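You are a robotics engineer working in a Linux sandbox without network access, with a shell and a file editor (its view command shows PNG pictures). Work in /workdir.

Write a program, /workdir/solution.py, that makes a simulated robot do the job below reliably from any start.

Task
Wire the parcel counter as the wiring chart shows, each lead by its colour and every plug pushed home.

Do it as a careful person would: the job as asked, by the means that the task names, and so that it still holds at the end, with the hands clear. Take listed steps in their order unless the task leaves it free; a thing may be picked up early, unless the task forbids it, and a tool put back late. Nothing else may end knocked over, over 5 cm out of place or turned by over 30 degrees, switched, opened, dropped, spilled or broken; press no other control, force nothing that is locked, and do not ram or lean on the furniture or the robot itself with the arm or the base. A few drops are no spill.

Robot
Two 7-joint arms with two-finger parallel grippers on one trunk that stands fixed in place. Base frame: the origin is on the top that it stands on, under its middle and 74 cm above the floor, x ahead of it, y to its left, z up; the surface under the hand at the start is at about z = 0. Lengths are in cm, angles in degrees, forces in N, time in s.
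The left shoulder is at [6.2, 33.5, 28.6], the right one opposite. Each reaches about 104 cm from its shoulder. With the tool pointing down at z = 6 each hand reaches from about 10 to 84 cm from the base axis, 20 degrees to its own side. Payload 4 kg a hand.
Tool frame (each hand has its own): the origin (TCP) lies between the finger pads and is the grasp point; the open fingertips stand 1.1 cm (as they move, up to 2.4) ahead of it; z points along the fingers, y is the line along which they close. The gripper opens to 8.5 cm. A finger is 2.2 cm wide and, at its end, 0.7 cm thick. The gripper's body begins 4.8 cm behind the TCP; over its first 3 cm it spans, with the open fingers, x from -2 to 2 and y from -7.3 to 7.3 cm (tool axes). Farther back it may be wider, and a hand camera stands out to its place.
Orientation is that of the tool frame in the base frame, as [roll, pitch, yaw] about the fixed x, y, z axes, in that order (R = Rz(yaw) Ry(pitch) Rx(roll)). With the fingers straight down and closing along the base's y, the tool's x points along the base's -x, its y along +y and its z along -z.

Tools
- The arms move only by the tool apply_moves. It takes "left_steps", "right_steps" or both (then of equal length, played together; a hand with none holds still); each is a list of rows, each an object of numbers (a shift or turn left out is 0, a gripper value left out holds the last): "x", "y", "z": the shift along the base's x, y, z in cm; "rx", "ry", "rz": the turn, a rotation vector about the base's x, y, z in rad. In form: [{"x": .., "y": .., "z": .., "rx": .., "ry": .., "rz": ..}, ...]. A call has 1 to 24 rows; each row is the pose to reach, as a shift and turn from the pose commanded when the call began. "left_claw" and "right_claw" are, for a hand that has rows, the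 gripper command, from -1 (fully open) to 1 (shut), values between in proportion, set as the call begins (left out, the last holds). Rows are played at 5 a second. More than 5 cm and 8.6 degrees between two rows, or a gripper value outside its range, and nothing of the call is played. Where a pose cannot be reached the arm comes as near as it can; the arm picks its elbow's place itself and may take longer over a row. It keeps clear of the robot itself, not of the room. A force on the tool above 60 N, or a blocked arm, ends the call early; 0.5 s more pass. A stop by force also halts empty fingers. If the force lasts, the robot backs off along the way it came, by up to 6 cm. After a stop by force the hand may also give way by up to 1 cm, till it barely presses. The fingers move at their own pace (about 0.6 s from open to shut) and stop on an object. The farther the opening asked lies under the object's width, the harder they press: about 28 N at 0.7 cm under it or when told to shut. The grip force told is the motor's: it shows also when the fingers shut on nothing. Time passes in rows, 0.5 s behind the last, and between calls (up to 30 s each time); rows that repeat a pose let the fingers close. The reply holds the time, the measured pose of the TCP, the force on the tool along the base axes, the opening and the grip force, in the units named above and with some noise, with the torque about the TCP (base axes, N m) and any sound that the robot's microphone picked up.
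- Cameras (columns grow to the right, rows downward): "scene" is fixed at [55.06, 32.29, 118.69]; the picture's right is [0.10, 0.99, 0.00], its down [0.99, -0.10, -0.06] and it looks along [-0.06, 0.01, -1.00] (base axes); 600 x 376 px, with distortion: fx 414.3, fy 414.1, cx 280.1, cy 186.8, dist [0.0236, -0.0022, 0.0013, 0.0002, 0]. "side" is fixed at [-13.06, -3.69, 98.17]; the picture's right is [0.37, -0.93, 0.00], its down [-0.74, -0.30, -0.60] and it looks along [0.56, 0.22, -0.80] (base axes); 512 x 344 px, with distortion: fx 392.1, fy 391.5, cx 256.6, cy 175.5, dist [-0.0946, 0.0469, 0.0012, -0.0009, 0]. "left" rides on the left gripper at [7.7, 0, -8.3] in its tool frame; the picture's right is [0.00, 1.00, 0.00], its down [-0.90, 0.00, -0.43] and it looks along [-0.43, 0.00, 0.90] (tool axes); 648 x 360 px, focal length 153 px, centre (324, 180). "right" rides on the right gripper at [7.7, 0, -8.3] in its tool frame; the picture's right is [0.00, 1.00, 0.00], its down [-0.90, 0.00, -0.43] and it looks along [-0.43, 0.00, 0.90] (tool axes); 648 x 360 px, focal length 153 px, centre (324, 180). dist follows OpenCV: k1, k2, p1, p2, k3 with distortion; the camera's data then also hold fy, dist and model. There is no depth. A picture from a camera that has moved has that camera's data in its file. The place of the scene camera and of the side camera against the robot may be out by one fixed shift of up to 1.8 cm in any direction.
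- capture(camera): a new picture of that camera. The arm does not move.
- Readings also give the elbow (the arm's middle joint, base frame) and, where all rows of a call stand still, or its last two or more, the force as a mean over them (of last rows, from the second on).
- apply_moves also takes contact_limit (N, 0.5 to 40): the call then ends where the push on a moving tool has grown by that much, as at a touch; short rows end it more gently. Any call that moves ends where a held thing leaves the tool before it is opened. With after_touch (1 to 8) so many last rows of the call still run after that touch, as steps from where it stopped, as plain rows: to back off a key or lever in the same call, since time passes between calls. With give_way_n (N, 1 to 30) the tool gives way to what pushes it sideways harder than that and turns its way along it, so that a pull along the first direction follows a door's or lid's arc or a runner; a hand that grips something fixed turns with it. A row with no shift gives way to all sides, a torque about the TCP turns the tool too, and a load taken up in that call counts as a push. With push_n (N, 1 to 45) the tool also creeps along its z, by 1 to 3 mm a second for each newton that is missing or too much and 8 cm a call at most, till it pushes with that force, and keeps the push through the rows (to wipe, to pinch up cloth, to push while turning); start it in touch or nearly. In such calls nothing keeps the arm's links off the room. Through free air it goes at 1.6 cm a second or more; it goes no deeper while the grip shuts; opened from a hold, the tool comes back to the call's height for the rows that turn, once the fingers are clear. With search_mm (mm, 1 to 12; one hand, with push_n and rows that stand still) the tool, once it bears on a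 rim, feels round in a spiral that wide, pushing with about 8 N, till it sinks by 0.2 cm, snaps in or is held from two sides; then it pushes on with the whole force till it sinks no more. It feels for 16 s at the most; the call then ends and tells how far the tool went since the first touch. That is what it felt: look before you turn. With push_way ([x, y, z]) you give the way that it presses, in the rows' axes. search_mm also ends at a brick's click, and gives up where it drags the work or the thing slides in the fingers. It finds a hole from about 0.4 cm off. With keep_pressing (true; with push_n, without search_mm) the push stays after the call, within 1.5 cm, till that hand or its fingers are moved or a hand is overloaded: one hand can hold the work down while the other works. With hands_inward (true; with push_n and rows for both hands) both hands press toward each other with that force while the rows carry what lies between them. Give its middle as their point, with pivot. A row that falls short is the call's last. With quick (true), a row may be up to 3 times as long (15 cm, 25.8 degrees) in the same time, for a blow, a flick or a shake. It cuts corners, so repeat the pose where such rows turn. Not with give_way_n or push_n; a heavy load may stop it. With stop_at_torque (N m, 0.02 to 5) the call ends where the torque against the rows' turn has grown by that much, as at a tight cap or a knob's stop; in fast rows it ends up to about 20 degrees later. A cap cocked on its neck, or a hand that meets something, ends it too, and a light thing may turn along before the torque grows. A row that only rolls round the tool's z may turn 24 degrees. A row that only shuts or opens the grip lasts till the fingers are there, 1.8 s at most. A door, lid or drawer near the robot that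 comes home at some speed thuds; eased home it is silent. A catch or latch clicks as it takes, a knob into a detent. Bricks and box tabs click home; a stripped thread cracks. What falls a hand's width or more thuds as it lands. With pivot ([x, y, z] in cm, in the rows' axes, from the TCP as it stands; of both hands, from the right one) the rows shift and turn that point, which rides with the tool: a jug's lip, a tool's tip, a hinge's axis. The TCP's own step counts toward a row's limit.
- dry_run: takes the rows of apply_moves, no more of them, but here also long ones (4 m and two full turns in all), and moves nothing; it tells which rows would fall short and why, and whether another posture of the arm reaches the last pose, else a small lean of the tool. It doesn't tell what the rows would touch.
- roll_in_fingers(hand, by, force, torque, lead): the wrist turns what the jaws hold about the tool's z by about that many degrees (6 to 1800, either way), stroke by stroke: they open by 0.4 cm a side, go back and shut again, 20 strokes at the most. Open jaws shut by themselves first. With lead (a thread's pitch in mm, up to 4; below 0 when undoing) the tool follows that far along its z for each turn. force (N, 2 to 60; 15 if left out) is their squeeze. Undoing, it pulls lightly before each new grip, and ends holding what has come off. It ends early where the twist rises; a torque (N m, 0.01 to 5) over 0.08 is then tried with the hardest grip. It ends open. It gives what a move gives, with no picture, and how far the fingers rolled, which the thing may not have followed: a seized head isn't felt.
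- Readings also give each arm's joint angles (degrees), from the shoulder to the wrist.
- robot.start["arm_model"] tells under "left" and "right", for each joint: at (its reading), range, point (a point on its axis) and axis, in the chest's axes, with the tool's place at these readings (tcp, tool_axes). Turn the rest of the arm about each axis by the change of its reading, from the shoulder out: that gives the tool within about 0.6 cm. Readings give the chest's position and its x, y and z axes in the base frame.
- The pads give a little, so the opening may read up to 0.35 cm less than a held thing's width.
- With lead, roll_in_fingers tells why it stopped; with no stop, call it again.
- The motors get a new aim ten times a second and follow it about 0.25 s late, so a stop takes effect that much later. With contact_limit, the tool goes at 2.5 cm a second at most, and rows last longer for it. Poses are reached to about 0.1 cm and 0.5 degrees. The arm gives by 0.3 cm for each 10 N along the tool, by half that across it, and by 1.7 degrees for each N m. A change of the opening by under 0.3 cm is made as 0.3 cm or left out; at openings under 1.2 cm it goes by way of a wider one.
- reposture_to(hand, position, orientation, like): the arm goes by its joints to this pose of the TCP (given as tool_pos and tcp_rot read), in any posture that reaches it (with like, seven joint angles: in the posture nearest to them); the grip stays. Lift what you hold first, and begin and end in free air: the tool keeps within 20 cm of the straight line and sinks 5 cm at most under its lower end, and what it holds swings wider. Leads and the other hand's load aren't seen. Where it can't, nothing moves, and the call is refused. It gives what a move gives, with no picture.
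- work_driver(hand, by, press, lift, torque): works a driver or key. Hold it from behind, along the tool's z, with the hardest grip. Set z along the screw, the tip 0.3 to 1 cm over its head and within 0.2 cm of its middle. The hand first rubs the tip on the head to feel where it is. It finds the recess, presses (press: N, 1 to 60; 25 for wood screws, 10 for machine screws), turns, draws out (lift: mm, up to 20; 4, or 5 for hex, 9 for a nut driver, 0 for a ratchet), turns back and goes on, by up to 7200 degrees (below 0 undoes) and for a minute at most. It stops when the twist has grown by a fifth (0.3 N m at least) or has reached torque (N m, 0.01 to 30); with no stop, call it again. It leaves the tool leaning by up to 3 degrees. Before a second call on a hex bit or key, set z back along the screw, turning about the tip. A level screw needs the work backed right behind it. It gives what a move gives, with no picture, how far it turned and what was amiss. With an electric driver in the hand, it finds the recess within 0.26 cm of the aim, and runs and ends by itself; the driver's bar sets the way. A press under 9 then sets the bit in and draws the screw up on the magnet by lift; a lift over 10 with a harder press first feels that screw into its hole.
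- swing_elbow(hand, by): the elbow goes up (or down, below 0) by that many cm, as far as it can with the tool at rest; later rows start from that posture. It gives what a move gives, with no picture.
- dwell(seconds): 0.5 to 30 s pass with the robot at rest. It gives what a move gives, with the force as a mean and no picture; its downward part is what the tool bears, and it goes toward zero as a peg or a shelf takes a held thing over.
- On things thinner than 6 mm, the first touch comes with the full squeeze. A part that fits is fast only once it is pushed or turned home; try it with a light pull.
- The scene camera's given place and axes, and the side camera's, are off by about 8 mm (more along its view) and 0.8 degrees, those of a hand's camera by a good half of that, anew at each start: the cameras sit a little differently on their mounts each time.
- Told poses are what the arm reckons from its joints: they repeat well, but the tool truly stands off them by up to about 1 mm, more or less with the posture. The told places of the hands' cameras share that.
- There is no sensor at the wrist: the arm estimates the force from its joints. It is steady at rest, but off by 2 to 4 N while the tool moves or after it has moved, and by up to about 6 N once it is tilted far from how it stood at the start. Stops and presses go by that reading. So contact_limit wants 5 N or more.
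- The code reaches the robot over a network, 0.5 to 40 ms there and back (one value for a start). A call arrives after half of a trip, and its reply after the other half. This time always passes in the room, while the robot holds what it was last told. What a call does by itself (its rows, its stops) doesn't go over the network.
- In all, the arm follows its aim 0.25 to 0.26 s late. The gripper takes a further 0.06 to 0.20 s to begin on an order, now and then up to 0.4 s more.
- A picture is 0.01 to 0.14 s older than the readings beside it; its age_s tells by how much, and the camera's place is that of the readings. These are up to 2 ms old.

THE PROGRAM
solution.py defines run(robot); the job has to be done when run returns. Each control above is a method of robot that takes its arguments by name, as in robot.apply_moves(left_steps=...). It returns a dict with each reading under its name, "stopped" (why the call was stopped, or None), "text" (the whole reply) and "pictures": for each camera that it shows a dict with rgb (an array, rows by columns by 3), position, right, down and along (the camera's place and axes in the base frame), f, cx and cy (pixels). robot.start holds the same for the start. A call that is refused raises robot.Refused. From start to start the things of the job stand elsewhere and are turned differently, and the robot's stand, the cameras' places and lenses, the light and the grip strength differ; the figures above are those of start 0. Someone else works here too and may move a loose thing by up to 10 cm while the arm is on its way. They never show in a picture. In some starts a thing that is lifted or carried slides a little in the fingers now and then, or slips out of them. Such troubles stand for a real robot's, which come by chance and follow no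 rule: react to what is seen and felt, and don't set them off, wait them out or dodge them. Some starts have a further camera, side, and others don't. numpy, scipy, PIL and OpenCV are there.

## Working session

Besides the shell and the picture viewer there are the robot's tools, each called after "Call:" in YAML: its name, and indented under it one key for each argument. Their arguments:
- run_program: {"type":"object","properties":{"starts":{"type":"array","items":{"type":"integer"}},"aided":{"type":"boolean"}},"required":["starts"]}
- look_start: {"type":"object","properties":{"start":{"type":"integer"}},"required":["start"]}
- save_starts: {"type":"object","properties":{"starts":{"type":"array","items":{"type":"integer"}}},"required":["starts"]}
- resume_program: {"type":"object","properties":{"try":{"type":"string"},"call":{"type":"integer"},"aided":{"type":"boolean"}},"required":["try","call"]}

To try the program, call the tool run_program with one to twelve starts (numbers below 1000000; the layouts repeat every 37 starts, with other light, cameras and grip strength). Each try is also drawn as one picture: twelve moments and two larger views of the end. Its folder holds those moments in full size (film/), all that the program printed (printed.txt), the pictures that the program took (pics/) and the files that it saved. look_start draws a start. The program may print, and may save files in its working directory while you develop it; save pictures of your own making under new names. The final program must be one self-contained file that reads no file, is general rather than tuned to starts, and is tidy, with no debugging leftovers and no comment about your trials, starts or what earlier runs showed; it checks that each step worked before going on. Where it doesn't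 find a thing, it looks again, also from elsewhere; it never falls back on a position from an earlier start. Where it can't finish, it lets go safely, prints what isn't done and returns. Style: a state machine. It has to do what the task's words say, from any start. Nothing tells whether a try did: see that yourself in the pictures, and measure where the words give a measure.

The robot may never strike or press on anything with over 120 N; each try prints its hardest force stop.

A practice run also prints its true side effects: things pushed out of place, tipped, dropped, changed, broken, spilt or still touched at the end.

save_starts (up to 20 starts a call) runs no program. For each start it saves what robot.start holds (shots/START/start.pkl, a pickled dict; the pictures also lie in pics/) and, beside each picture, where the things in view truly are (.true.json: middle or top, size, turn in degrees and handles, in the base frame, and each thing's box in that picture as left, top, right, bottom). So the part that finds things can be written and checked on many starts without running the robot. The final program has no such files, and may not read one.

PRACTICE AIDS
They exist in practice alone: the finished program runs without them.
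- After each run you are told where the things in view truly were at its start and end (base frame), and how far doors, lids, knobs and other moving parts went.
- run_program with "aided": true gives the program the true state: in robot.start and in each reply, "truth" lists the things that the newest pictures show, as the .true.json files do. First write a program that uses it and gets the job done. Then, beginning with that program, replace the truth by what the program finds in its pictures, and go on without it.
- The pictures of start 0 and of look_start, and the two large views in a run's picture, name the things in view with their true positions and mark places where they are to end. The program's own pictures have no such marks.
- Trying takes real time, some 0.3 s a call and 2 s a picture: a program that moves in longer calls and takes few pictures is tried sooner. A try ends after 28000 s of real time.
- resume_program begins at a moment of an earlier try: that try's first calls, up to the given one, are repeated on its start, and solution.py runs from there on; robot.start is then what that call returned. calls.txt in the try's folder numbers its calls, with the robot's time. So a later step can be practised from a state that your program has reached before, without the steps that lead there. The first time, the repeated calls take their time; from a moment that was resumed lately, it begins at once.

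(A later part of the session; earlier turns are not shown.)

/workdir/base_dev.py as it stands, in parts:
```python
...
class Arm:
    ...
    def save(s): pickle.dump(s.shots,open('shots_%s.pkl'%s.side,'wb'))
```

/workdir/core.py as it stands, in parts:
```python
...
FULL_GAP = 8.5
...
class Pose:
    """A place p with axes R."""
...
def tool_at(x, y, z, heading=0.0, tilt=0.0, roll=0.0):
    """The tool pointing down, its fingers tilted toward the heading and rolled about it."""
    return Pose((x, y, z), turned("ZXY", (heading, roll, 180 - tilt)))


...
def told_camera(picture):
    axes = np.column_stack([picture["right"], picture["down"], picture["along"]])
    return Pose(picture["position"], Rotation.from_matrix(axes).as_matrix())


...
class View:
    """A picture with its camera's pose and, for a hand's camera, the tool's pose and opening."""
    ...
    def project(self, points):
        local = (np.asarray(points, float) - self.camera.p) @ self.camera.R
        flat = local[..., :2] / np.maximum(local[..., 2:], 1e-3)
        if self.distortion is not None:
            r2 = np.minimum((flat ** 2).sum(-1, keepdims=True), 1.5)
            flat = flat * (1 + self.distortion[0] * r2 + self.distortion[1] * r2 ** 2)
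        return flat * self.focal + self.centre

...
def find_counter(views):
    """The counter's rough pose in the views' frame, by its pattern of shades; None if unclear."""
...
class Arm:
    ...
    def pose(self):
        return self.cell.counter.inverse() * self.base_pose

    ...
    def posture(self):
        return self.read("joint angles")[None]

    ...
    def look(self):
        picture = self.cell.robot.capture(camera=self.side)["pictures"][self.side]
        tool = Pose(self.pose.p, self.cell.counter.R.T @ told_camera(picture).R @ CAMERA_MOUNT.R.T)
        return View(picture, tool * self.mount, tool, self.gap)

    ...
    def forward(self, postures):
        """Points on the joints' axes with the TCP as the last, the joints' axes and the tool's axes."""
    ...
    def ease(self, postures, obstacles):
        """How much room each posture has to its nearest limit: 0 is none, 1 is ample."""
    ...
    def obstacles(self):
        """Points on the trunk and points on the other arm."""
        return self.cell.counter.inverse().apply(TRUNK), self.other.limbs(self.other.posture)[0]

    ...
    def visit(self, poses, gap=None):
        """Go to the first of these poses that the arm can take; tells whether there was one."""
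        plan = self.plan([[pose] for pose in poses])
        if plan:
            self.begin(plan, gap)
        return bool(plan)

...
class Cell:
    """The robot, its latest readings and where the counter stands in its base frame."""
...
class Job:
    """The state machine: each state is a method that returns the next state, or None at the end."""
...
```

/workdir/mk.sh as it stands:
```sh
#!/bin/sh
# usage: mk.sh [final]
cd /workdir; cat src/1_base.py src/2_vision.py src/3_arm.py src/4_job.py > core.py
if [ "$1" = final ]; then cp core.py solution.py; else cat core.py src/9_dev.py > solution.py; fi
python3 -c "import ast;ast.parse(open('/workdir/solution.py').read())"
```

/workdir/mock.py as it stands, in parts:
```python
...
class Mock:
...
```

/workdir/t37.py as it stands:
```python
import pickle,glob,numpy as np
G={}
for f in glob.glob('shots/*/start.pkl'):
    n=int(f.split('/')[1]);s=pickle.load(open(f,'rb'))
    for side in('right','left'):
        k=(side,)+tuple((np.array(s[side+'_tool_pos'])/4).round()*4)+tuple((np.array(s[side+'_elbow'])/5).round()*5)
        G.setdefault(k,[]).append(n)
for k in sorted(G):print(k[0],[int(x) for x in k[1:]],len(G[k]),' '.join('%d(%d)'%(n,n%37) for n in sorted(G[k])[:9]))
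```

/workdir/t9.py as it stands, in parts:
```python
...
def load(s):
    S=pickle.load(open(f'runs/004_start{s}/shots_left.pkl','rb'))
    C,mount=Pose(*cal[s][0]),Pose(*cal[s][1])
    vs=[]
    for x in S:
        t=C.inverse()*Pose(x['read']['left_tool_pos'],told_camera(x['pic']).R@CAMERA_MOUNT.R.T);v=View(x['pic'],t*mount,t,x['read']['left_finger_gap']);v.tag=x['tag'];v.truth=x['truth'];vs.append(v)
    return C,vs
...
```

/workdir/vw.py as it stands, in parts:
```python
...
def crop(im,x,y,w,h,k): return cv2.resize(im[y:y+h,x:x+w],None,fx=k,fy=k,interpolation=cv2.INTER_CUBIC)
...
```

```bash
cd /workdir && python3 t37.py; nproc; cat > t38.py <<'E'
import sys
from mock import *
for n in map(int,sys.argv[1:]):
    m=Mock(n);c=Cell(m);c.counter=m.C
    print(n,'C',m.C.p[:2].round(),round(m.C.heading))
    for a in c.arms:
        P=a.forward(a.posture)[0][0]
        print('  ',a.side,'sh',P[1].round(),'el',P[3].round(),'wr',P[5].round(),'tcp',P[7].round(),'hd',round(a.pose.heading),'q',a.posture[0].round(),'ease %.2f'%a.ease(a.posture,a.obstacles())[0])
E
python3 t38.py 0 1 2 26 1128 1131 2011 2055 2053 5 23
```

```text
left [16, 64, 32, 5, 35, 70] 1 35(35)
left [28, 44, 40, 5, 30, 70] 1 2067(32)
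left [32, 20, 36, 5, 35, 70] 1 36(36)
left [32, 32, 40, 0, 25, 70] 1 2060(25)
left [32, 32, 40, 10, 55, 65] 2 17(17) 2033(35)
left [32, 36, 40, 0, 20, 70] 2 2004(6) 2008(10)
left [32, 44, 40, 5, 25, 70] 2 2009(11) 2027(29)
left [32, 44, 40, 5, 30, 70] 4 32(32) 2017(19) 2041(6) 2061(26)
left [32, 52, 40, 5, 35, 70] 1 16(16)
left [36, 12, 40, 10, 35, 70] 1 15(15)
left [36, 16, 40, 10, 35, 70] 2 2032(34) 2050(15)
left [36, 44, 36, 10, 35, 70] 1 2025(27)
left [36, 44, 40, 10, 35, 70] 1 2016(18)
left [36, 48, 32, 10, 35, 70] 1 23(23)
left [36, 48, 36, 10, 35, 70] 2 11(11) 2002(4)
left [36, 52, 32, 10, 35, 70] 1 2(2)
left [36, 52, 32, 15, 35, 70] 1 2031(33)
left [36, 52, 36, 10, 35, 70] 10 3(3) 7(7) 9(9) 20(20) 27(27) 2021(23) 2048(13) 2049(14) 2054(19)
left [36, 52, 40, 10, 35, 70] 3 31(31) 2006(8) 2093(21)
left [36, 56, 36, 10, 35, 70] 1 2026(28)
left [36, 56, 36, 15, 35, 70] 1 2043(8)
left [36, 56, 40, 15, 35, 70] 1 2011(13)
left [40, 20, 32, 15, 40, 70] 1 2071(36)
left [40, 44, 32, 10, 30, 70] 4 8(8) 14(14) 2015(17) 2062(27)
left [40, 44, 32, 10, 35, 70] 2 13(13) 2038(3)
left [40, 44, 36, 10, 30, 70] 1 2051(16)
left [40, 44, 36, 10, 35, 70] 1 2047(12)
left [40, 44, 40, 10, 35, 70] 1 19(19)
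left [40, 48, 32, 10, 35, 70] 1 2058(23)
left [40, 48, 32, 15, 35, 70] 2 26(26) 2022(24)
left [40, 48, 36, 10, 35, 70] 3 2018(20) 2072(0) 2085(13)
left [40, 48, 36, 15, 30, 70] 1 21(21)
left [40, 48, 36, 15, 35, 70] 1 2020(22)
left [40, 48, 40, 10, 35, 70] 8 10(10) 18(18) 24(24) 28(28) 30(30) 2052(17) 2065(30) 2090(18)
left [40, 52, 32, 15, 35, 70] 2 2066(31) 2070(35)
left [40, 52, 36, 15, 35, 70] 3 2007(9) 2064(29) 2074(2)
left [40, 52, 40, 10, 35, 70] 2 1(1) 29(29)
left [40, 56, 36, 15, 35, 70] 1 2019(21)
left [40, 56, 40, 15, 35, 70] 1 4(4)
left [40, 60, 32, 20, 40, 70] 1 2024(26)
left [40, 60, 36, 20, 35, 70] 1 2045(10)
left [40, 64, 32, 20, 40, 70] 1 12(12)
left [44, -8, 36, 25, 15, 60] 1 2040(5)
left [44, -4, 40, 25, 20, 65] 1 2003(5)
left [44, 16, 32, 20, 35, 70] 1 2034(36)
left [44, 16, 36, 15, 35, 70] 3 34(34) 2013(15) 2069(34)
left [44, 44, 32, 15, 30, 70] 3 6(6) 2035(0) 2037(2)
left [44, 44, 36, 15, 30, 70] 1 0(0)
left [44, 44, 36, 15, 35, 70] 1 2030(32)
left [44, 44, 40, 15, 30, 70] 2 2001(3) 2029(31)
left [44, 48, 32, 15, 30, 70] 1 33(33)
left [44, 48, 32, 15, 35, 70] 1 2046(11)
left [44, 48, 32, 20, 30, 70] 1 2057(22)
left [44, 48, 32, 20, 35, 70] 1 2053(18)
left [44, 48, 40, 20, 30, 70] 1 1128(18)
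left [44, 52, 36, 20, 30, 70] 3 1131(21) 2012(14) 2059(24)
left [44, 56, 32, 20, 35, 70] 2 2039(4) 2042(7)
left [44, 56, 36, 20, 35, 70] 3 2014(16) 2044(9) 2063(28)
left [44, 60, 32, 20, 40, 65] 3 2010(12) 2023(25) 2028(30)
left [44, 60, 32, 20, 40, 70] 1 2055(20)
left [44, 64, 32, 20, 40, 65] 1 22(22)
left [48, 48, 32, 20, 30, 70] 1 2005(7)
left [48, 52, 32, 20, 35, 70] 2 2036(1) 2068(33)
left [48, 56, 32, 25, 35, 65] 1 2073(1)
left [48, 60, 32, 25, 40, 65] 1 25(25)
left [56, -4, 28, 30, 15, 60] 1 2077(5)
left [56, -4, 32, 30, 20, 60] 1 5(5)
right [36, -44, 36, 10, -35, 70] 1 2003(5)
right [36, -32, 24, 15, -55, 60] 2 2010(12) 2020(22)
right [36, -32, 24, 15, -55, 65] 41 3(3) 4(4) 8(8) 9(9) 11(11) 16(16) 19(19) 20(20) 21(21)
right [36, -32, 24, 15, -10, 60] 14 7(7) 10(10) 18(18) 2001(3) 2015(17) 2016(18) 2025(27) 2045(10) 2049(14)
right [36, -32, 24, 15, -10, 65] 26 0(0) 1(1) 12(12) 13(13) 14(14) 17(17) 23(23) 24(24) 25(25)
right [36, -32, 24, 20, -10, 60] 7 6(6) 22(22) 29(29) 2017(19) 2033(35) 2041(6) 2074(2)
right [36, -32, 24, 20, -5, 55] 3 2(2) 2007(9) 2031(33)
right [36, -32, 24, 20, -5, 60] 1 2037(2)
right [36, -32, 24, 25, -5, 55] 7 26(26) 31(31) 1128(18) 2005(7) 2026(28) 2053(18) 2062(27)
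right [36, -24, 24, 15, 0, 55] 1 2055(20)
right [36, -16, 40, 10, -35, 70] 1 2069(34)
right [36, -12, 40, 10, -35, 70] 1 34(34)
right [36, -12, 40, 10, -30, 70] 1 2050(15)
right [36, 0, 32, 5, -5, 60] 2 1131(21) 2011(13)
right [40, -56, 32, 20, -35, 70] 1 2040(5)
right [40, -48, 32, 15, -30, 70] 1 2077(5)
right [40, -20, 32, 20, -40, 70] 1 15(15)
right [40, -20, 36, 15, -40, 70] 1 36(36)
right [44, -16, 36, 15, -35, 70] 2 2013(15) 2034(36)
right [44, -16, 36, 20, -35, 70] 1 2071(36)
right [44, -12, 32, 20, -35, 70] 1 2032(34)
right [48, -52, 36, 25, -35, 65] 1 5(5)
2
0 C [55. 24.] -45
   left sh [-41. -28.  29.] el [-31. -23.  69.] wr [-23.   7.  67.] tcp [-23.   7.  36.] hd 45 q [  22.   14.   54.   85.  -11.   87. -148.] ease 1.00
   right sh [  5. -75.  29.] el [ -2. -53.  63.] wr [ 28. -54.  55.] tcp [ 28. -54.  24.] hd 45 q [-118.  -33.  -82.  112.  -34.   76. -133.] ease -2.59
1 C [58. 28.] -45
   left sh [-41. -33.  29.] el [-37. -28.  70.] wr [-31.   3.  72.] tcp [-31.   3.  41.] hd 45 q [  -5.    8.   32.   79.   -4.   94. -144.] ease 1.00
   right sh [  6. -80.  29.] el [ -2. -58.  64.] wr [ 29. -58.  55.] tcp [ 29. -58.  24.] hd 45 q [-118.  -32.  -83.  112.  -34.   75. -134.] ease -2.69
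2 C [58. 28.] -45
   left sh [-41. -33.  29.] el [-38. -29.  70.] wr [-31.   1.  65.] tcp [-31.   1.  34.] hd 45 q [  -3.    7.   30.   94.   -3.   80. -146.] ease 1.00
   right sh [  6. -80.  29.] el [ -2. -50.  57.] wr [ 29. -58.  55.] tcp [ 29. -58.  24.] hd 45 q [-122.  -46.  -72.  112.  -43.   87. -120.] ease -2.66
26 C [58. 28.] -44
   left sh [-41. -32.  29.] el [-35. -27.  70.] wr [-26.   3.  65.] tcp [-26.   3.  34.] hd 44 q [   8.   10.   38.   91.   -6.   81. -150.] ease 1.00
   right sh [  5. -80.  29.] el [ -2. -48.  55.] wr [ 28. -58.  55.] tcp [ 28. -58.  24.] hd 44 q [-124.  -50.  -68.  112.  -45.   91. -116.] ease -2.54
1128 C [43. 14.] -42
   left sh [-41. -10.  29.] el [-30.  -4.  69.] wr [-22.  27.  69.] tcp [-22.  27.  38.] hd 42 q [  13.   17.   49.   77.  -13.   91. -146.] ease 1.00
   right sh [  3. -60.  29.] el [ -2. -28.  55.] wr [ 27. -39.  55.] tcp [ 27. -39.  24.] hd 42 q [-124.  -50.  -68.  112.  -45.   91. -116.] ease -2.30
1131 C [51. 21.] -44
   left sh [-41. -22.  29.] el [-29. -13.  68.] wr [-28.  18.  68.] tcp [-28.  18.  37.] hd 44 q [  10.   19.   56.   79.  -16.   90. -136.] ease 1.00
   right sh [  5. -70.  29.] el [-15. -48.  59.] wr [  4. -23.  62.] tcp [  4. -23.  31.] hd 44 q [-94. -43. -94.  78. 137. -97.  -8.] ease 0.58
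2011 C [53. 25.] -46
   left sh [-39. -28.  29.] el [-35. -23.  70.] wr [-32.   9.  71.] tcp [-32.   9.  40.] hd 46 q [ -12.    9.   27.   80.   -4.   91. -141.] ease 1.00
   right sh [  8. -75.  29.] el [-12. -53.  58.] wr [  7. -28.  62.] tcp [  7. -28.  32.] hd 46 q [-94. -44. -92.  77. 136. -98.  -7.] ease 0.39
2055 C [61. 33.] -44
   left sh [-40. -38.  29.] el [-34. -24.  68.] wr [-33.   7.  63.] tcp [-33.   7.  32.] hd 44 q [ -21.   21.   24.   80.   -9.   81. -135.] ease 1.00
   right sh [  6. -86.  29.] el [ -8. -56.  55.] wr [ 23. -59.  55.] tcp [ 23. -59.  24.] hd 44 q [-110.  -51.  -68.  112.  -46.   92. -129.] ease -1.27
2053 C [42. 15.] -44
   left sh [-39. -12.  29.] el [-29.  -3.  68.] wr [-22.  27.  62.] tcp [-22.  27.  31.] hd 44 q [   3.   18.   36.   88.  -11.   78. -146.] ease 1.00
   right sh [  7. -60.  29.] el [  1. -28.  55.] wr [ 30. -38.  55.] tcp [ 30. -38.  24.] hd 44 q [-124.  -50.  -68.  112.  -45.   91. -116.] ease -3.05
5 C [ 41. -19.] 0
   left sh [-35.  52.  29.] el [-11.  37.  59.] wr [13. 16. 62.] tcp [13. 17. 31.] hd 0 q [ 33.  43.  -9.  43.   6.  94. 141.] ease 1.00
   right sh [-35. -15.  29.] el [-18. -14.  67.] wr [  6. -34.  66.] tcp [  6. -34.  35.] hd 0 q [   2.   23.   44.   75.  -16.   88. -140.] ease 1.00
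23 C [62. 31.] -45
   left sh [-41. -38.  29.] el [-38. -35.  70.] wr [-31.  -5.  63.] tcp [-31.  -5.  33.] hd 45 q [  -2.    6.   31.   98.   -3.   77. -147.] ease 1.00
   right sh [  5. -85.  29.] el [ -2. -63.  63.] wr [ 29. -63.  55.] tcp [ 29. -63.  24.] hd 45 q [-118.  -33.  -82.  112.  -34.   76. -133.] ease -2.66
```

```bash
cd /workdir && ls shots/1128/pics shots/1131/pics shots/2055/pics shots/2053/pics shots/2011/pics; python3 - <<'E'
from PIL import Image
import glob
ims=[]
for n in (2053,2011,2055):
    for c in('scene','side','right'):
        f=glob.glob(f'shots/{n}/pics/*{c}.png')
        ims.append(Image.open(f[0]).convert('RGB') if f else Image.new('RGB',(10,10)))
W=Image.new('RGB',(648*3,376*3))
for i,m in enumerate(ims):W.paste(m,(648*(i%3),376*(i//3)))
W.save('v/a.png')
E
```

```text
shots/1128/pics:
000_left.json
000_left.png
000_left.true.json
000_right.json
000_right.png
000_right.true.json
000_scene.json
000_scene.png
000_scene.true.json
000_side.json
000_side.png
000_side.true.json

shots/1131/pics:
000_left.json
000_left.png
000_left.true.json
000_right.json
000_right.png
000_right.true.json
000_scene.json
000_scene.png
000_scene.true.json
000_side.json
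000_side.png
000_side.true.json

shots/2011/pics:
000_left.json
000_left.png
000_left.true.json
000_right.json
000_right.png
000_right.true.json
000_scene.json
000_scene.png
000_scene.true.json
000_side.json
000_side.png
000_side.true.json

shots/2053/pics:
000_left.json
000_left.png
000_left.true.json
000_right.json
000_right.png
000_right.true.json
000_scene.json
000_scene.png
000_scene.true.json
000_side.json
000_side.png
000_side.true.json

shots/2055/pics:
000_left.json
000_left.png
000_left.true.json
000_right.json
000_right.png
000_right.true.json
000_scene.json
000_scene.png
000_scene.true.json
000_side.json
000_side.png
000_side.true.json
```

View /workdir/v/a.png

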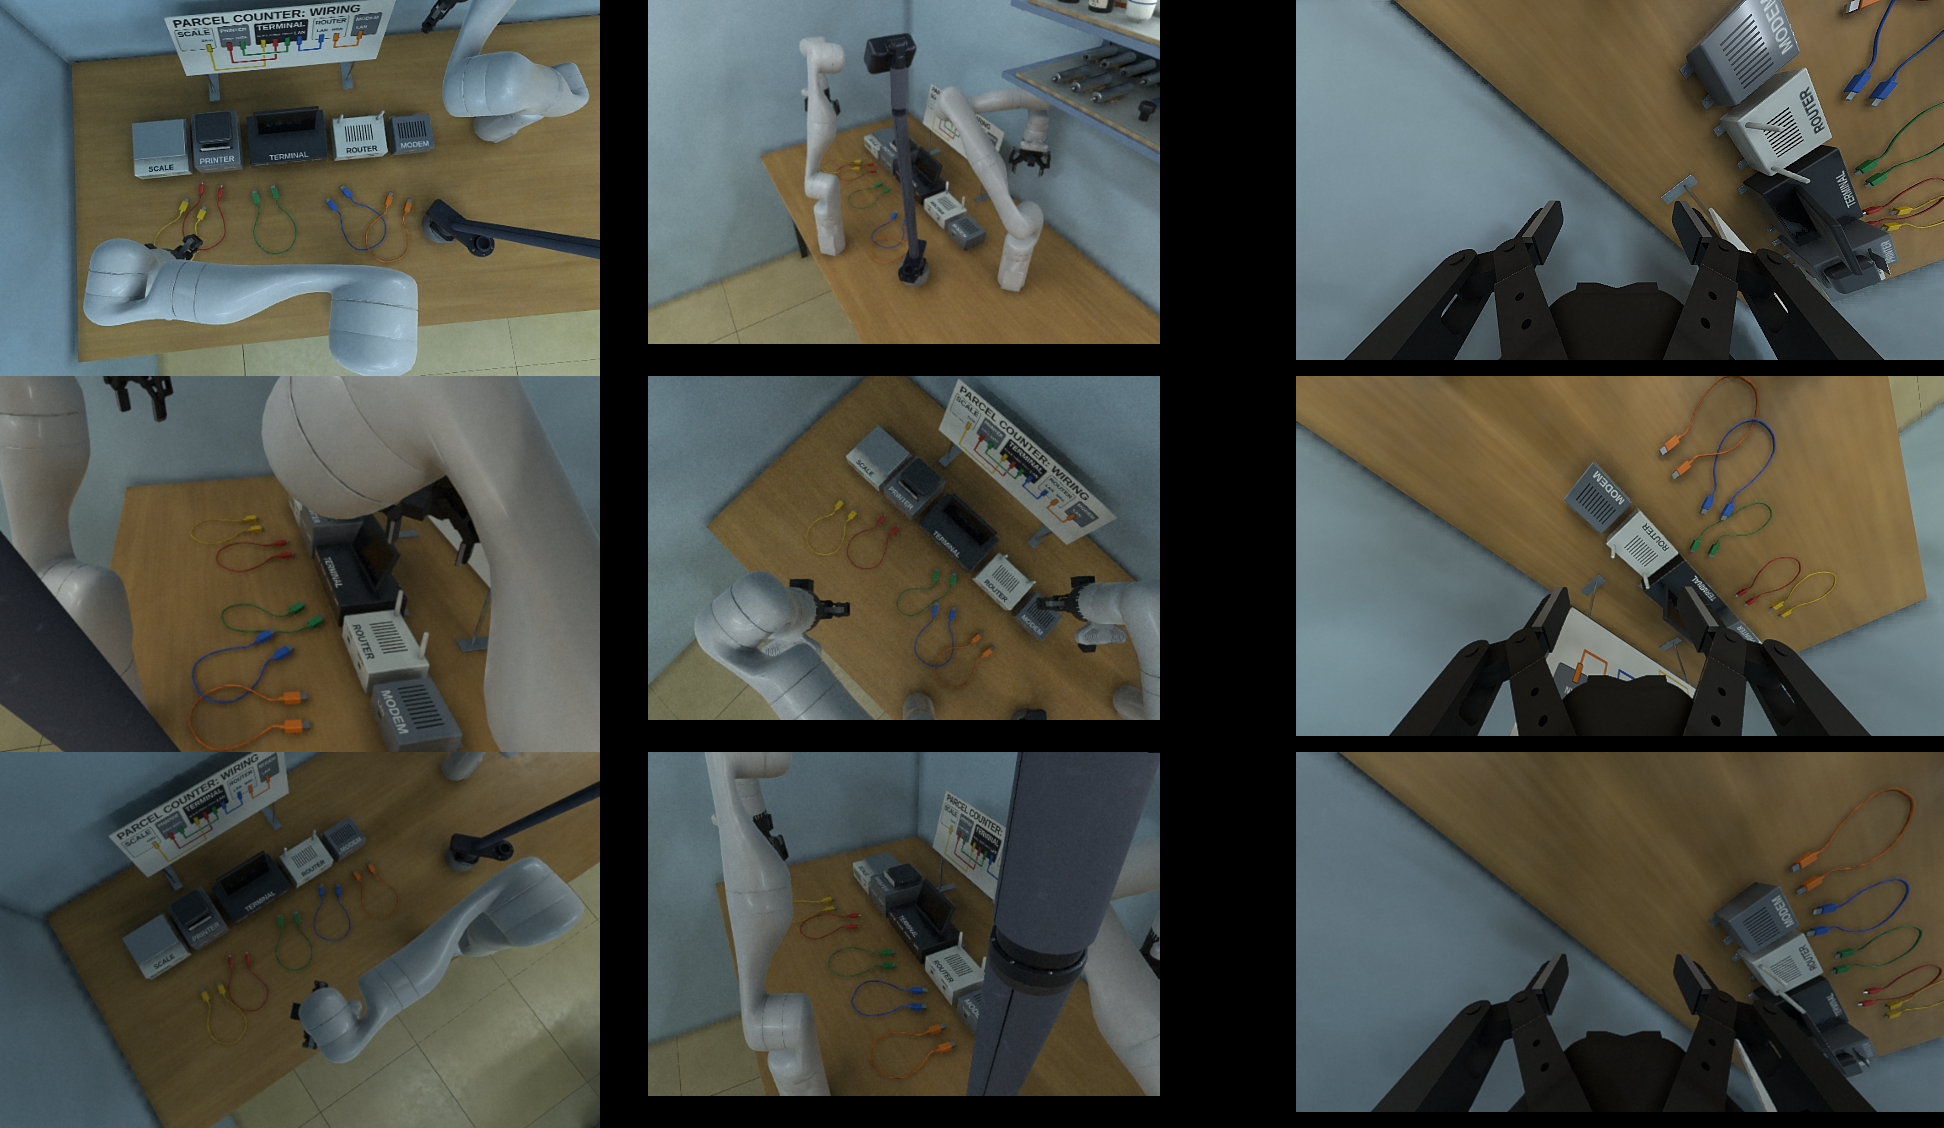

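```bash
cd /workdir && cat > probe_room.py <<'E'


def run(robot):
    import pickle
    job=Job(robot);c=job.cell
    c.counter=find_counter([View(p,told_camera(p)) for p in robot.start['pictures'].values()])
    a=c.arms[0];out=[]
    for x,y,z in((-8,2,38),(-18,8,46)):
        ok=a.visit([tool_at(x+dx,y+dy,z,h,t) for dx,dy in((0,0),(4,4),(8,0)) for h in(-50,-35,-20) for t in (95,80,65)],FULL_GAP)
        if ok:
            v=a.look();out.append((v.camera.p,v.camera.R));print(a.pose.p.round(),round(a.pose.heading))
    pickle.dump(((c.counter.p,c.counter.R),out),open('probe.pkl','wb'))
E
./mk.sh; cat core.py probe_room.py > solution.py
```

```text
(no output)
```

Call:
run_program:
  starts: [1131,2011,1128,2053,2055,2062]
  aided: true

```text
start 1131: the program ran to its end; ended at 19 s after 12 calls; force stops 0; side effects: none; picture: runs/026_start1131/film.png
truly, at the start (base frame, cm): yellow lead middle [53.8, 61.0, 0.4]; yellow plug middle [63.0, 56.3, 0.6], turned -131.0 degrees; yellow plug middle [60.3, 51.9, 0.6], turned -133.0 degrees; red lead middle [49.0, 50.6, 0.3]; red plug middle [56.5, 42.8, 0.7], turned -152.0 degrees; red plug middle [51.6, 40.0, 0.7], turned -152.0 degrees; green lead middle [39.2, 38.9, 0.3]; green plug middle [49.2, 34.6, 0.6], turned -128.0 degrees; green plug middle [45.7, 30.2, 0.6], turned -128.0 degrees; blue lead middle [25.9, 22.5, 0.3]; blue plug middle [33.9, 15.0, 0.7], turned -148.0 degrees; blue plug middle [29.2, 12.0, 0.7], turned -148.0 degrees; orange lead middle [14.1, 14.0, 0.3]; orange plug middle [21.1, 5.5, 0.7], turned -156.0 degrees; orange plug middle [15.9, 3.2, 0.7], turned -156.0 degrees
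truly, at the end (base frame, cm): yellow lead middle [53.8, 61.0, 0.4]; yellow plug middle [63.0, 56.3, 0.6], turned -131.0 degrees; yellow plug middle [60.3, 51.9, 0.6], turned -133.0 degrees; red lead middle [49.0, 50.6, 0.3]; red plug middle [56.5, 42.8, 0.7], turned -152.0 degrees; red plug middle [51.6, 40.0, 0.7], turned -152.0 degrees; green lead middle [39.2, 38.9, 0.3]; green plug middle [49.2, 34.6, 0.6], turned -128.0 degrees; green plug middle [45.7, 30.2, 0.6], turned -128.0 degrees; blue lead middle [25.9, 22.5, 0.3]; blue plug middle [33.9, 15.0, 0.7], turned -148.0 degrees; blue plug middle [29.2, 12.0, 0.7], turned -148.0 degrees; orange lead middle [14.1, 14.0, 0.3]; orange plug middle [21.1, 5.5, 0.7], turned -156.0 degrees; orange plug middle [15.9, 3.2, 0.7], turned -156.0 degrees
[-8.  2. 38.] -35
[-18.   8.  46.] -50

start 2011: the program ran to its end; ended at 9 s after 9 calls; force stops 0; side effects: none; picture: runs/026_start2011/film.png
truly, at the start (base frame, cm): yellow lead middle [60.5, 61.7, 0.3]; yellow plug middle [70.5, 57.4, 0.6], turned -129.0 degrees; yellow plug middle [67.0, 53.0, 0.6], turned -129.0 degrees; red lead middle [55.6, 48.3, 0.3]; red plug middle [65.3, 43.5, 0.7], turned -131.0 degrees; red plug middle [61.6, 39.3, 0.7], turned -131.0 degrees; green lead middle [39.3, 31.4, 0.3]; green plug middle [46.6, 26.5, 0.6], turned -105.0 degrees; green plug middle [45.2, 21.1, 0.6], turned -105.0 degrees; blue lead middle [25.1, 27.3, 0.4]; blue plug middle [36.1, 27.0, 0.7], turned -107.0 degrees; blue plug middle [34.5, 21.7, 0.7], turned -107.0 degrees; orange lead middle [18.4, 21.1, 0.3]; orange plug middle [27.0, 14.3, 0.7], turned -141.0 degrees; orange plug middle [22.6, 11.0, 0.7], turned -143.0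 degrees
truly, at the end (base frame, cm): yellow lead middle [60.5, 61.7, 0.3]; yellow plug middle [70.5, 57.4, 0.6], turned -129.0 degrees; yellow plug middle [67.0, 53.0, 0.6], turned -129.0 degrees; red lead middle [55.6, 48.3, 0.3]; red plug middle [65.3, 43.5, 0.7], turned -131.0 degrees; red plug middle [61.6, 39.3, 0.7], turned -131.0 degrees; green lead middle [39.3, 31.4, 0.3]; green plug middle [46.6, 26.5, 0.6], turned -105.0 degrees; green plug middle [45.2, 21.1, 0.6], turned -105.0 degrees; blue lead middle [25.1, 27.3, 0.4]; blue plug middle [36.1, 27.0, 0.7], turned -107.0 degrees; blue plug middle [34.5, 21.7, 0.7], turned -107.0 degrees; orange lead middle [18.4, 21.1, 0.3]; orange plug middle [27.0, 14.3, 0.7], turned -141.0 degrees; orange plug middle [22.6, 11.0, 0.7], turned -143.0 degrees
[-8.  2. 38.] -35
[-18.   8.  46.] -20

start 1128: the program ran to its end; ended at 9 s after 9 calls; force stops 0; side effects: none; picture: runs/026_start1128/film.png
truly, at the start (base frame, cm): yellow lead middle [54.5, 51.6, 0.4]; yellow plug middle [59.8, 42.1, 0.6], turned -166.0 degrees; yellow plug middle [54.4, 40.7, 0.6], turned -166.0 degrees; red lead middle [51.5, 43.0, 0.3]; red plug middle [59.2, 35.3, 0.7], turned -150.0 degrees; red plug middle [54.3, 32.5, 0.7], turned -150.0 degrees; green lead middle [35.2, 31.0, 0.3]; green plug middle [45.4, 27.3, 0.6], turned -125.0 degrees; green plug middle [42.2, 22.7, 0.6], turned -125.0 degrees; blue lead middle [16.5, 14.3, 0.3]; blue plug middle [27.4, 15.0, 0.7], turned -101.0 degrees; blue plug middle [26.4, 9.5, 0.7], turned -101.0 degrees; orange lead middle [9.2, 12.4, 0.4]; orange plug middle [15.6, 3.4, 0.7], turned -160.0 degrees; orange plug middle [10.4, 1.5, 0.7], turned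 -160.0 degrees
truly, at the end (base frame, cm): yellow lead middle [54.5, 51.6, 0.4]; yellow plug middle [59.8, 42.1, 0.6], turned -166.0 degrees; yellow plug middle [54.4, 40.7, 0.6], turned -166.0 degrees; red lead middle [51.5, 43.0, 0.3]; red plug middle [59.2, 35.3, 0.7], turned -150.0 degrees; red plug middle [54.3, 32.5, 0.7], turned -150.0 degrees; green lead middle [35.2, 31.0, 0.3]; green plug middle [45.4, 27.3, 0.6], turned -125.0 degrees; green plug middle [42.2, 22.7, 0.6], turned -125.0 degrees; blue lead middle [16.5, 14.3, 0.3]; blue plug middle [27.4, 15.0, 0.7], turned -101.0 degrees; blue plug middle [26.4, 9.5, 0.7], turned -101.0 degrees; orange lead middle [9.2, 12.4, 0.4]; orange plug middle [15.6, 3.4, 0.7], turned -160.0 degrees; orange plug middle [10.4, 1.5, 0.7], turned -160.0 degrees
[-8.  2. 38.] -50
[-18.   8.  46.] -20

start 2053: the program ran to its end; ended at 9 s after 9 calls; force stops 0; side effects: none; picture: runs/026_start2053/film.png
truly, at the start (base frame, cm): yellow lead middle [54.5, 51.6, 0.4]; yellow plug middle [59.8, 42.1, 0.6], turned -166.0 degrees; yellow plug middle [54.4, 40.7, 0.6], turned -166.0 degrees; red lead middle [51.5, 43.0, 0.3]; red plug middle [59.2, 35.3, 0.7], turned -150.0 degrees; red plug middle [54.3, 32.5, 0.7], turned -150.0 degrees; green lead middle [35.2, 31.0, 0.3]; green plug middle [45.4, 27.3, 0.6], turned -125.0 degrees; green plug middle [42.2, 22.7, 0.6], turned -125.0 degrees; blue lead middle [16.5, 14.3, 0.3]; blue plug middle [27.4, 15.0, 0.7], turned -101.0 degrees; blue plug middle [26.4, 9.5, 0.7], turned -101.0 degrees; orange lead middle [9.2, 12.4, 0.4]; orange plug middle [15.6, 3.4, 0.7], turned -160.0 degrees; orange plug middle [10.4, 1.5, 0.7],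 turned -160.0 degrees
truly, at the end (base frame, cm): yellow lead middle [54.5, 51.6, 0.4]; yellow plug middle [59.8, 42.1, 0.6], turned -166.0 degrees; yellow plug middle [54.4, 40.7, 0.6], turned -166.0 degrees; red lead middle [51.5, 43.0, 0.3]; red plug middle [59.2, 35.3, 0.7], turned -150.0 degrees; red plug middle [54.3, 32.5, 0.7], turned -150.0 degrees; green lead middle [35.2, 31.0, 0.3]; green plug middle [45.4, 27.3, 0.6], turned -125.0 degrees; green plug middle [42.2, 22.7, 0.6], turned -125.0 degrees; blue lead middle [16.5, 14.3, 0.3]; blue plug middle [27.4, 15.0, 0.7], turned -101.0 degrees; blue plug middle [26.4, 9.5, 0.7], turned -101.0 degrees; orange lead middle [9.2, 12.4, 0.4]; orange plug middle [15.6, 3.4, 0.7], turned -160.0 degrees; orange plug middle [10.4, 1.5, 0.7], turned -160.0 degrees
[-8.  2. 38.] -50
[-18.   8.  46.] -20

start 2055: the program ran to its end; ended at 9 s after 7 calls; force stops 0; side effects: none; picture: runs/026_start2055/film.png
truly, at the start (base frame, cm): yellow lead middle [65.7, 70.3, 0.3]; yellow plug middle [74.1, 63.4, 0.6], turned -144.0 degrees; yellow plug middle [69.5, 60.1, 0.6], turned -144.0 degrees; red lead middle [61.1, 59.1, 0.3]; red plug middle [68.7, 50.9, 0.7], turned -159.0 degrees; red plug middle [63.5, 48.9, 0.7], turned -159.0 degrees; green lead middle [49.1, 43.0, 0.3]; green plug middle [55.6, 34.4, 0.6], turned -158.0 degrees; green plug middle [50.4, 32.3, 0.6], turned -158.0 degrees; blue lead middle [38.6, 30.9, 0.3]; blue plug middle [44.0, 21.4, 0.7], turned -165.0 degrees; blue plug middle [38.6, 19.9, 0.7], turned -165.0 degrees; orange lead middle [24.5, 19.9, 0.3]; orange plug middle [33.5, 13.5, 0.7], turned -140.0 degrees; orange plug middle [29.1,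 10.0, 0.7], turned -140.0 degrees
truly, at the end (base frame, cm): yellow lead middle [65.7, 70.3, 0.3]; yellow plug middle [74.1, 63.4, 0.6], turned -144.0 degrees; yellow plug middle [69.5, 60.1, 0.6], turned -144.0 degrees; red lead middle [61.1, 59.1, 0.3]; red plug middle [68.7, 50.9, 0.7], turned -159.0 degrees; red plug middle [63.5, 48.9, 0.7], turned -159.0 degrees; green lead middle [49.1, 43.0, 0.3]; green plug middle [55.6, 34.4, 0.6], turned -158.0 degrees; green plug middle [50.4, 32.3, 0.6], turned -158.0 degrees; blue lead middle [38.6, 30.9, 0.3]; blue plug middle [44.0, 21.4, 0.7], turned -165.0 degrees; blue plug middle [38.6, 19.9, 0.7], turned -165.0 degrees; orange lead middle [24.5, 19.9, 0.3]; orange plug middle [33.5, 13.5, 0.7], turned -140.0 degrees; orange plug middle [29.1, 10.0, 0.7], turned -140.0 degrees
[-8.  2. 38.] -35
[-18.   8.  46.] -20

start 2062: the program ran to its end; ended at 19 s after 10 calls; force stops 0; side effects: none; picture: runs/026_start2062/film.png
truly, at the start (base frame, cm): yellow lead middle [68.0, 63.9, 0.3]; yellow plug middle [75.4, 56.0, 0.6], turned -152.0 degrees; yellow plug middle [70.5, 53.3, 0.6], turned -152.0 degrees; red lead middle [55.2, 55.4, 0.3]; red plug middle [65.2, 51.3, 0.7], turned -126.0 degrees; red plug middle [62.0, 46.7, 0.7], turned -128.0 degrees; green lead middle [47.6, 44.9, 0.3]; green plug middle [58.2, 42.0, 0.6], turned -118.0 degrees; green plug middle [55.2, 37.3, 0.6], turned -122.0 degrees; blue lead middle [41.7, 33.7, 0.3]; blue plug middle [51.2, 28.2, 0.7], turned -134.0 degrees; blue plug middle [47.3, 24.2, 0.7], turned -134.0 degrees; orange lead middle [22.5, 16.2, 0.3]; orange plug middle [31.4, 9.7, 0.7], turned -141.0 degrees; orange plug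 middle [27.0, 6.2, 0.7], turned -141.0 degrees
truly, at the end (base frame, cm): yellow lead middle [68.0, 63.9, 0.3]; yellow plug middle [75.4, 56.0, 0.6], turned -152.0 degrees; yellow plug middle [70.5, 53.3, 0.6], turned -152.0 degrees; red lead middle [55.2, 55.4, 0.3]; red plug middle [65.2, 51.3, 0.7], turned -126.0 degrees; red plug middle [62.0, 46.7, 0.7], turned -128.0 degrees; green lead middle [47.6, 44.9, 0.3]; green plug middle [58.2, 42.0, 0.6], turned -118.0 degrees; green plug middle [55.2, 37.3, 0.6], turned -122.0 degrees; blue lead middle [41.7, 33.7, 0.3]; blue plug middle [51.2, 28.2, 0.7], turned -134.0 degrees; blue plug middle [47.3, 24.2, 0.7], turned -134.0 degrees; orange lead middle [22.5, 16.2, 0.3]; orange plug middle [31.4, 9.7, 0.7], turned -141.0 degrees; orange plug middle [27.0, 6.2, 0.7], turned -141.0 degrees
[-8.  2. 38.] -35
[-18.   8.  46.] -50
```

```bash
cd /workdir && ./mk.sh; ls runs/026_start1131/pics; python3 - <<'E'
from PIL import Image
import glob
ims=[]
for n in (1131,2011,1128,2053,2055,2062):
    f=sorted(glob.glob(f'runs/026_start{n}/pics/*left.png'))
    ims+= [Image.open(g).convert('RGB').crop((150,0,648,360)) for g in f[-2:]]
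W=Image.new('RGB',(498*4,360*3))
for i,m in enumerate(ims):W.paste(m,(498*(i%4),360*(i//4)))
W.save('v/a.png')
E
```

```text
000_left.json
000_left.png
000_right.json
000_right.png
000_scene.json
000_scene.png
000_side.json
000_side.png
006_left.json
006_left.png
015_left.json
015_left.png
```

View /workdir/v/a.png

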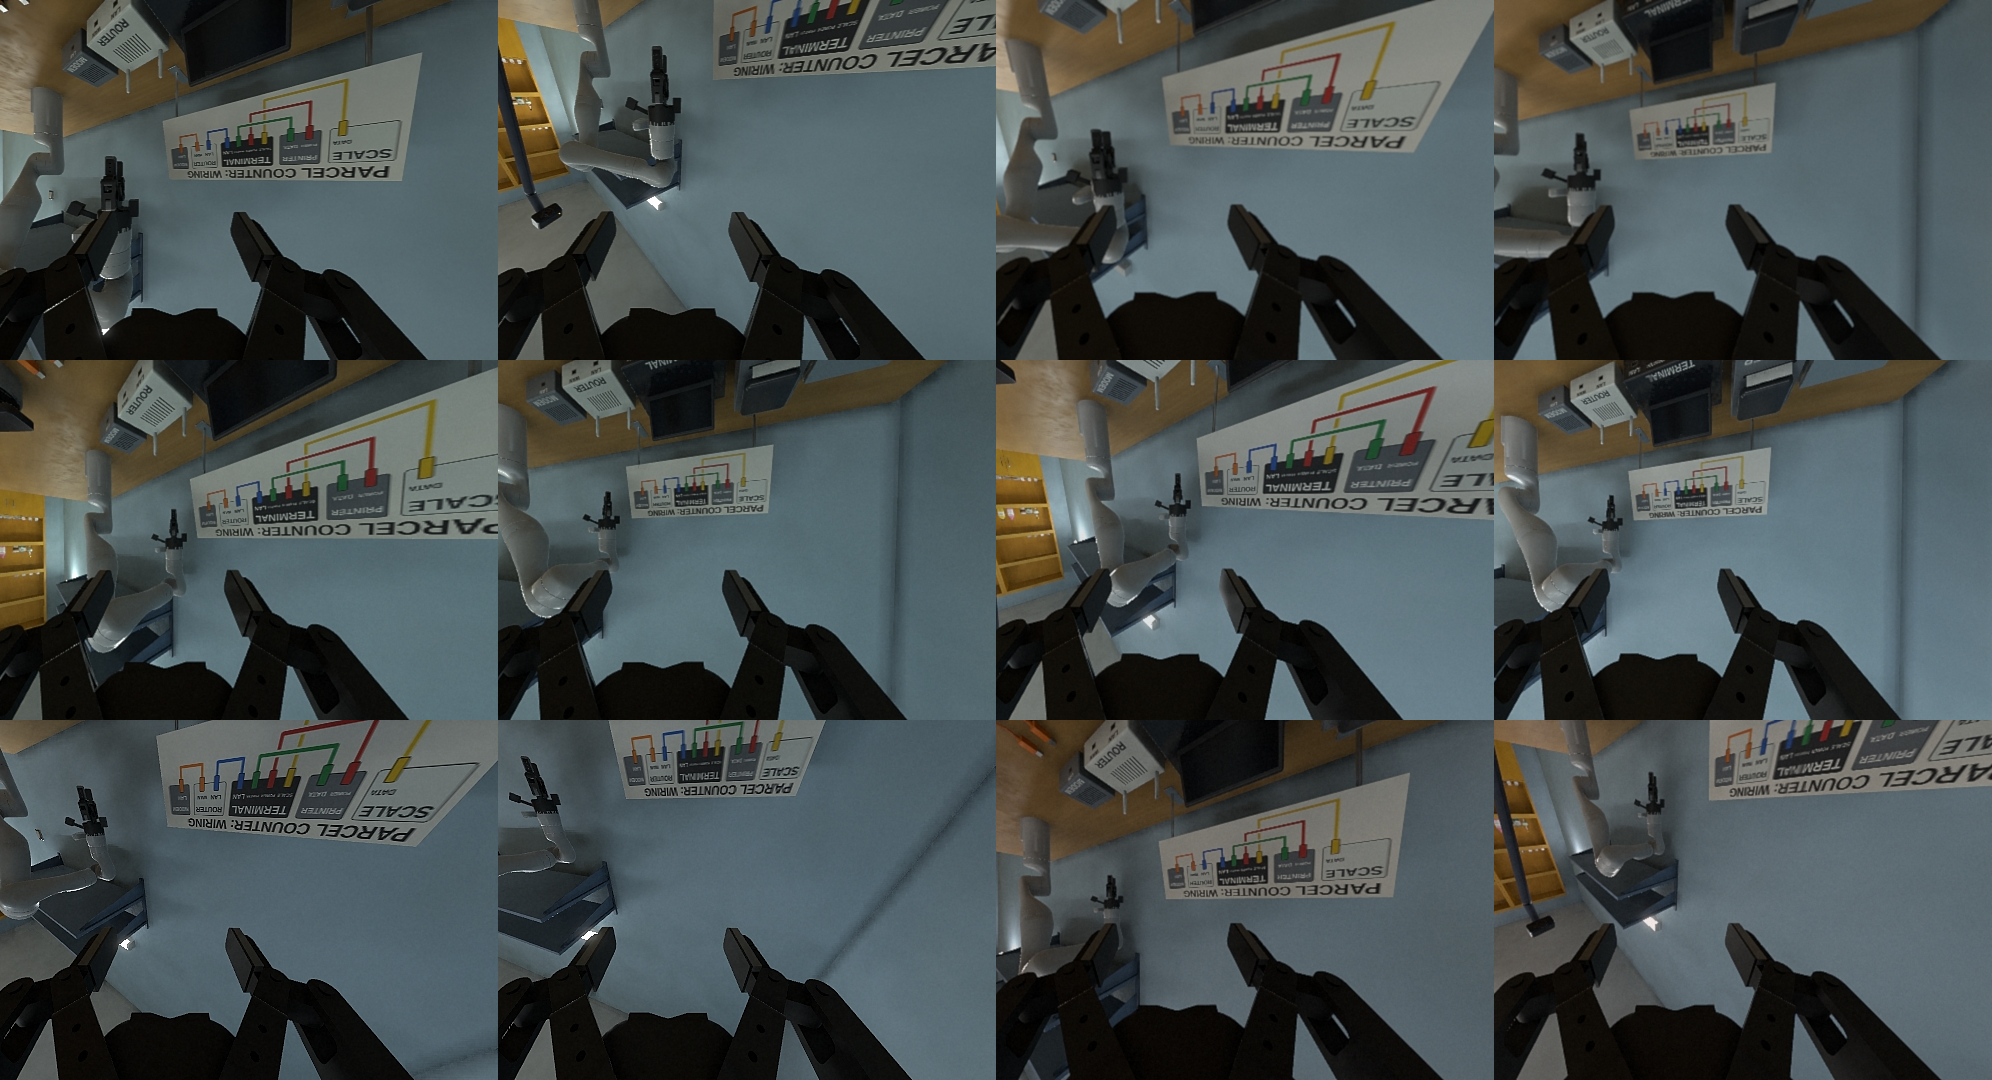

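```bash
cd /workdir && cat > t39.py <<'E'
from core import *
import pickle,glob,json
from PIL import Image,ImageDraw
ims=[]
for n,k,box in ((2055,0,(100,60,330,270)),(2053,0,(130,60,360,290)),(2062,1,(150,20,380,250)),(1131,1,(150,20,380,250))):
    C,cams=pickle.load(open(f'runs/026_start{n}/probe.pkl','rb'))
    f=sorted(glob.glob(f'runs/026_start{n}/pics/*left.png'))[-2:][k]
    im=Image.open(f).convert('RGB')
    v=View(dict(rgb=np.array(im),f=153,cx=324,cy=180),Pose(*cams[k]))
    j=json.load(open(f[:-3]+'json'));v.focal[:]=j['f'];v.centre[:]=j['cx']-.5,j['cy']-.5
    K=4;im=im.crop(box).resize(((box[2]-box[0])*K,(box[3]-box[1])*K),Image.BICUBIC).point(lambda x:min(255,x*1.7));d=ImageDraw.Draw(im)
    def line(P,c):d.line([tuple((p+.5-box[:2])*K) for p in v.project(P)],fill=c)
    X0,X1,Y0,Y1,Z=0,39,-55,-150,71
    line([(X0,Y0,Z),(X1,Y0,Z),(X1,Y1,Z),(X0,Y1,Z),(X0,Y0,Z)],'red')
    line([(X1,-20,0),(X1,-160,0)],'yellow')
    ims.append(im)
W=Image.new('RGB',(920*2,920*2))
for i,m in enumerate(ims):W.paste(m,(920*(i%2),920*(i//2)))
W.resize((1380,1380)).save('v/a.png')
E
python3 t39.py
```

```text
(no output)
```

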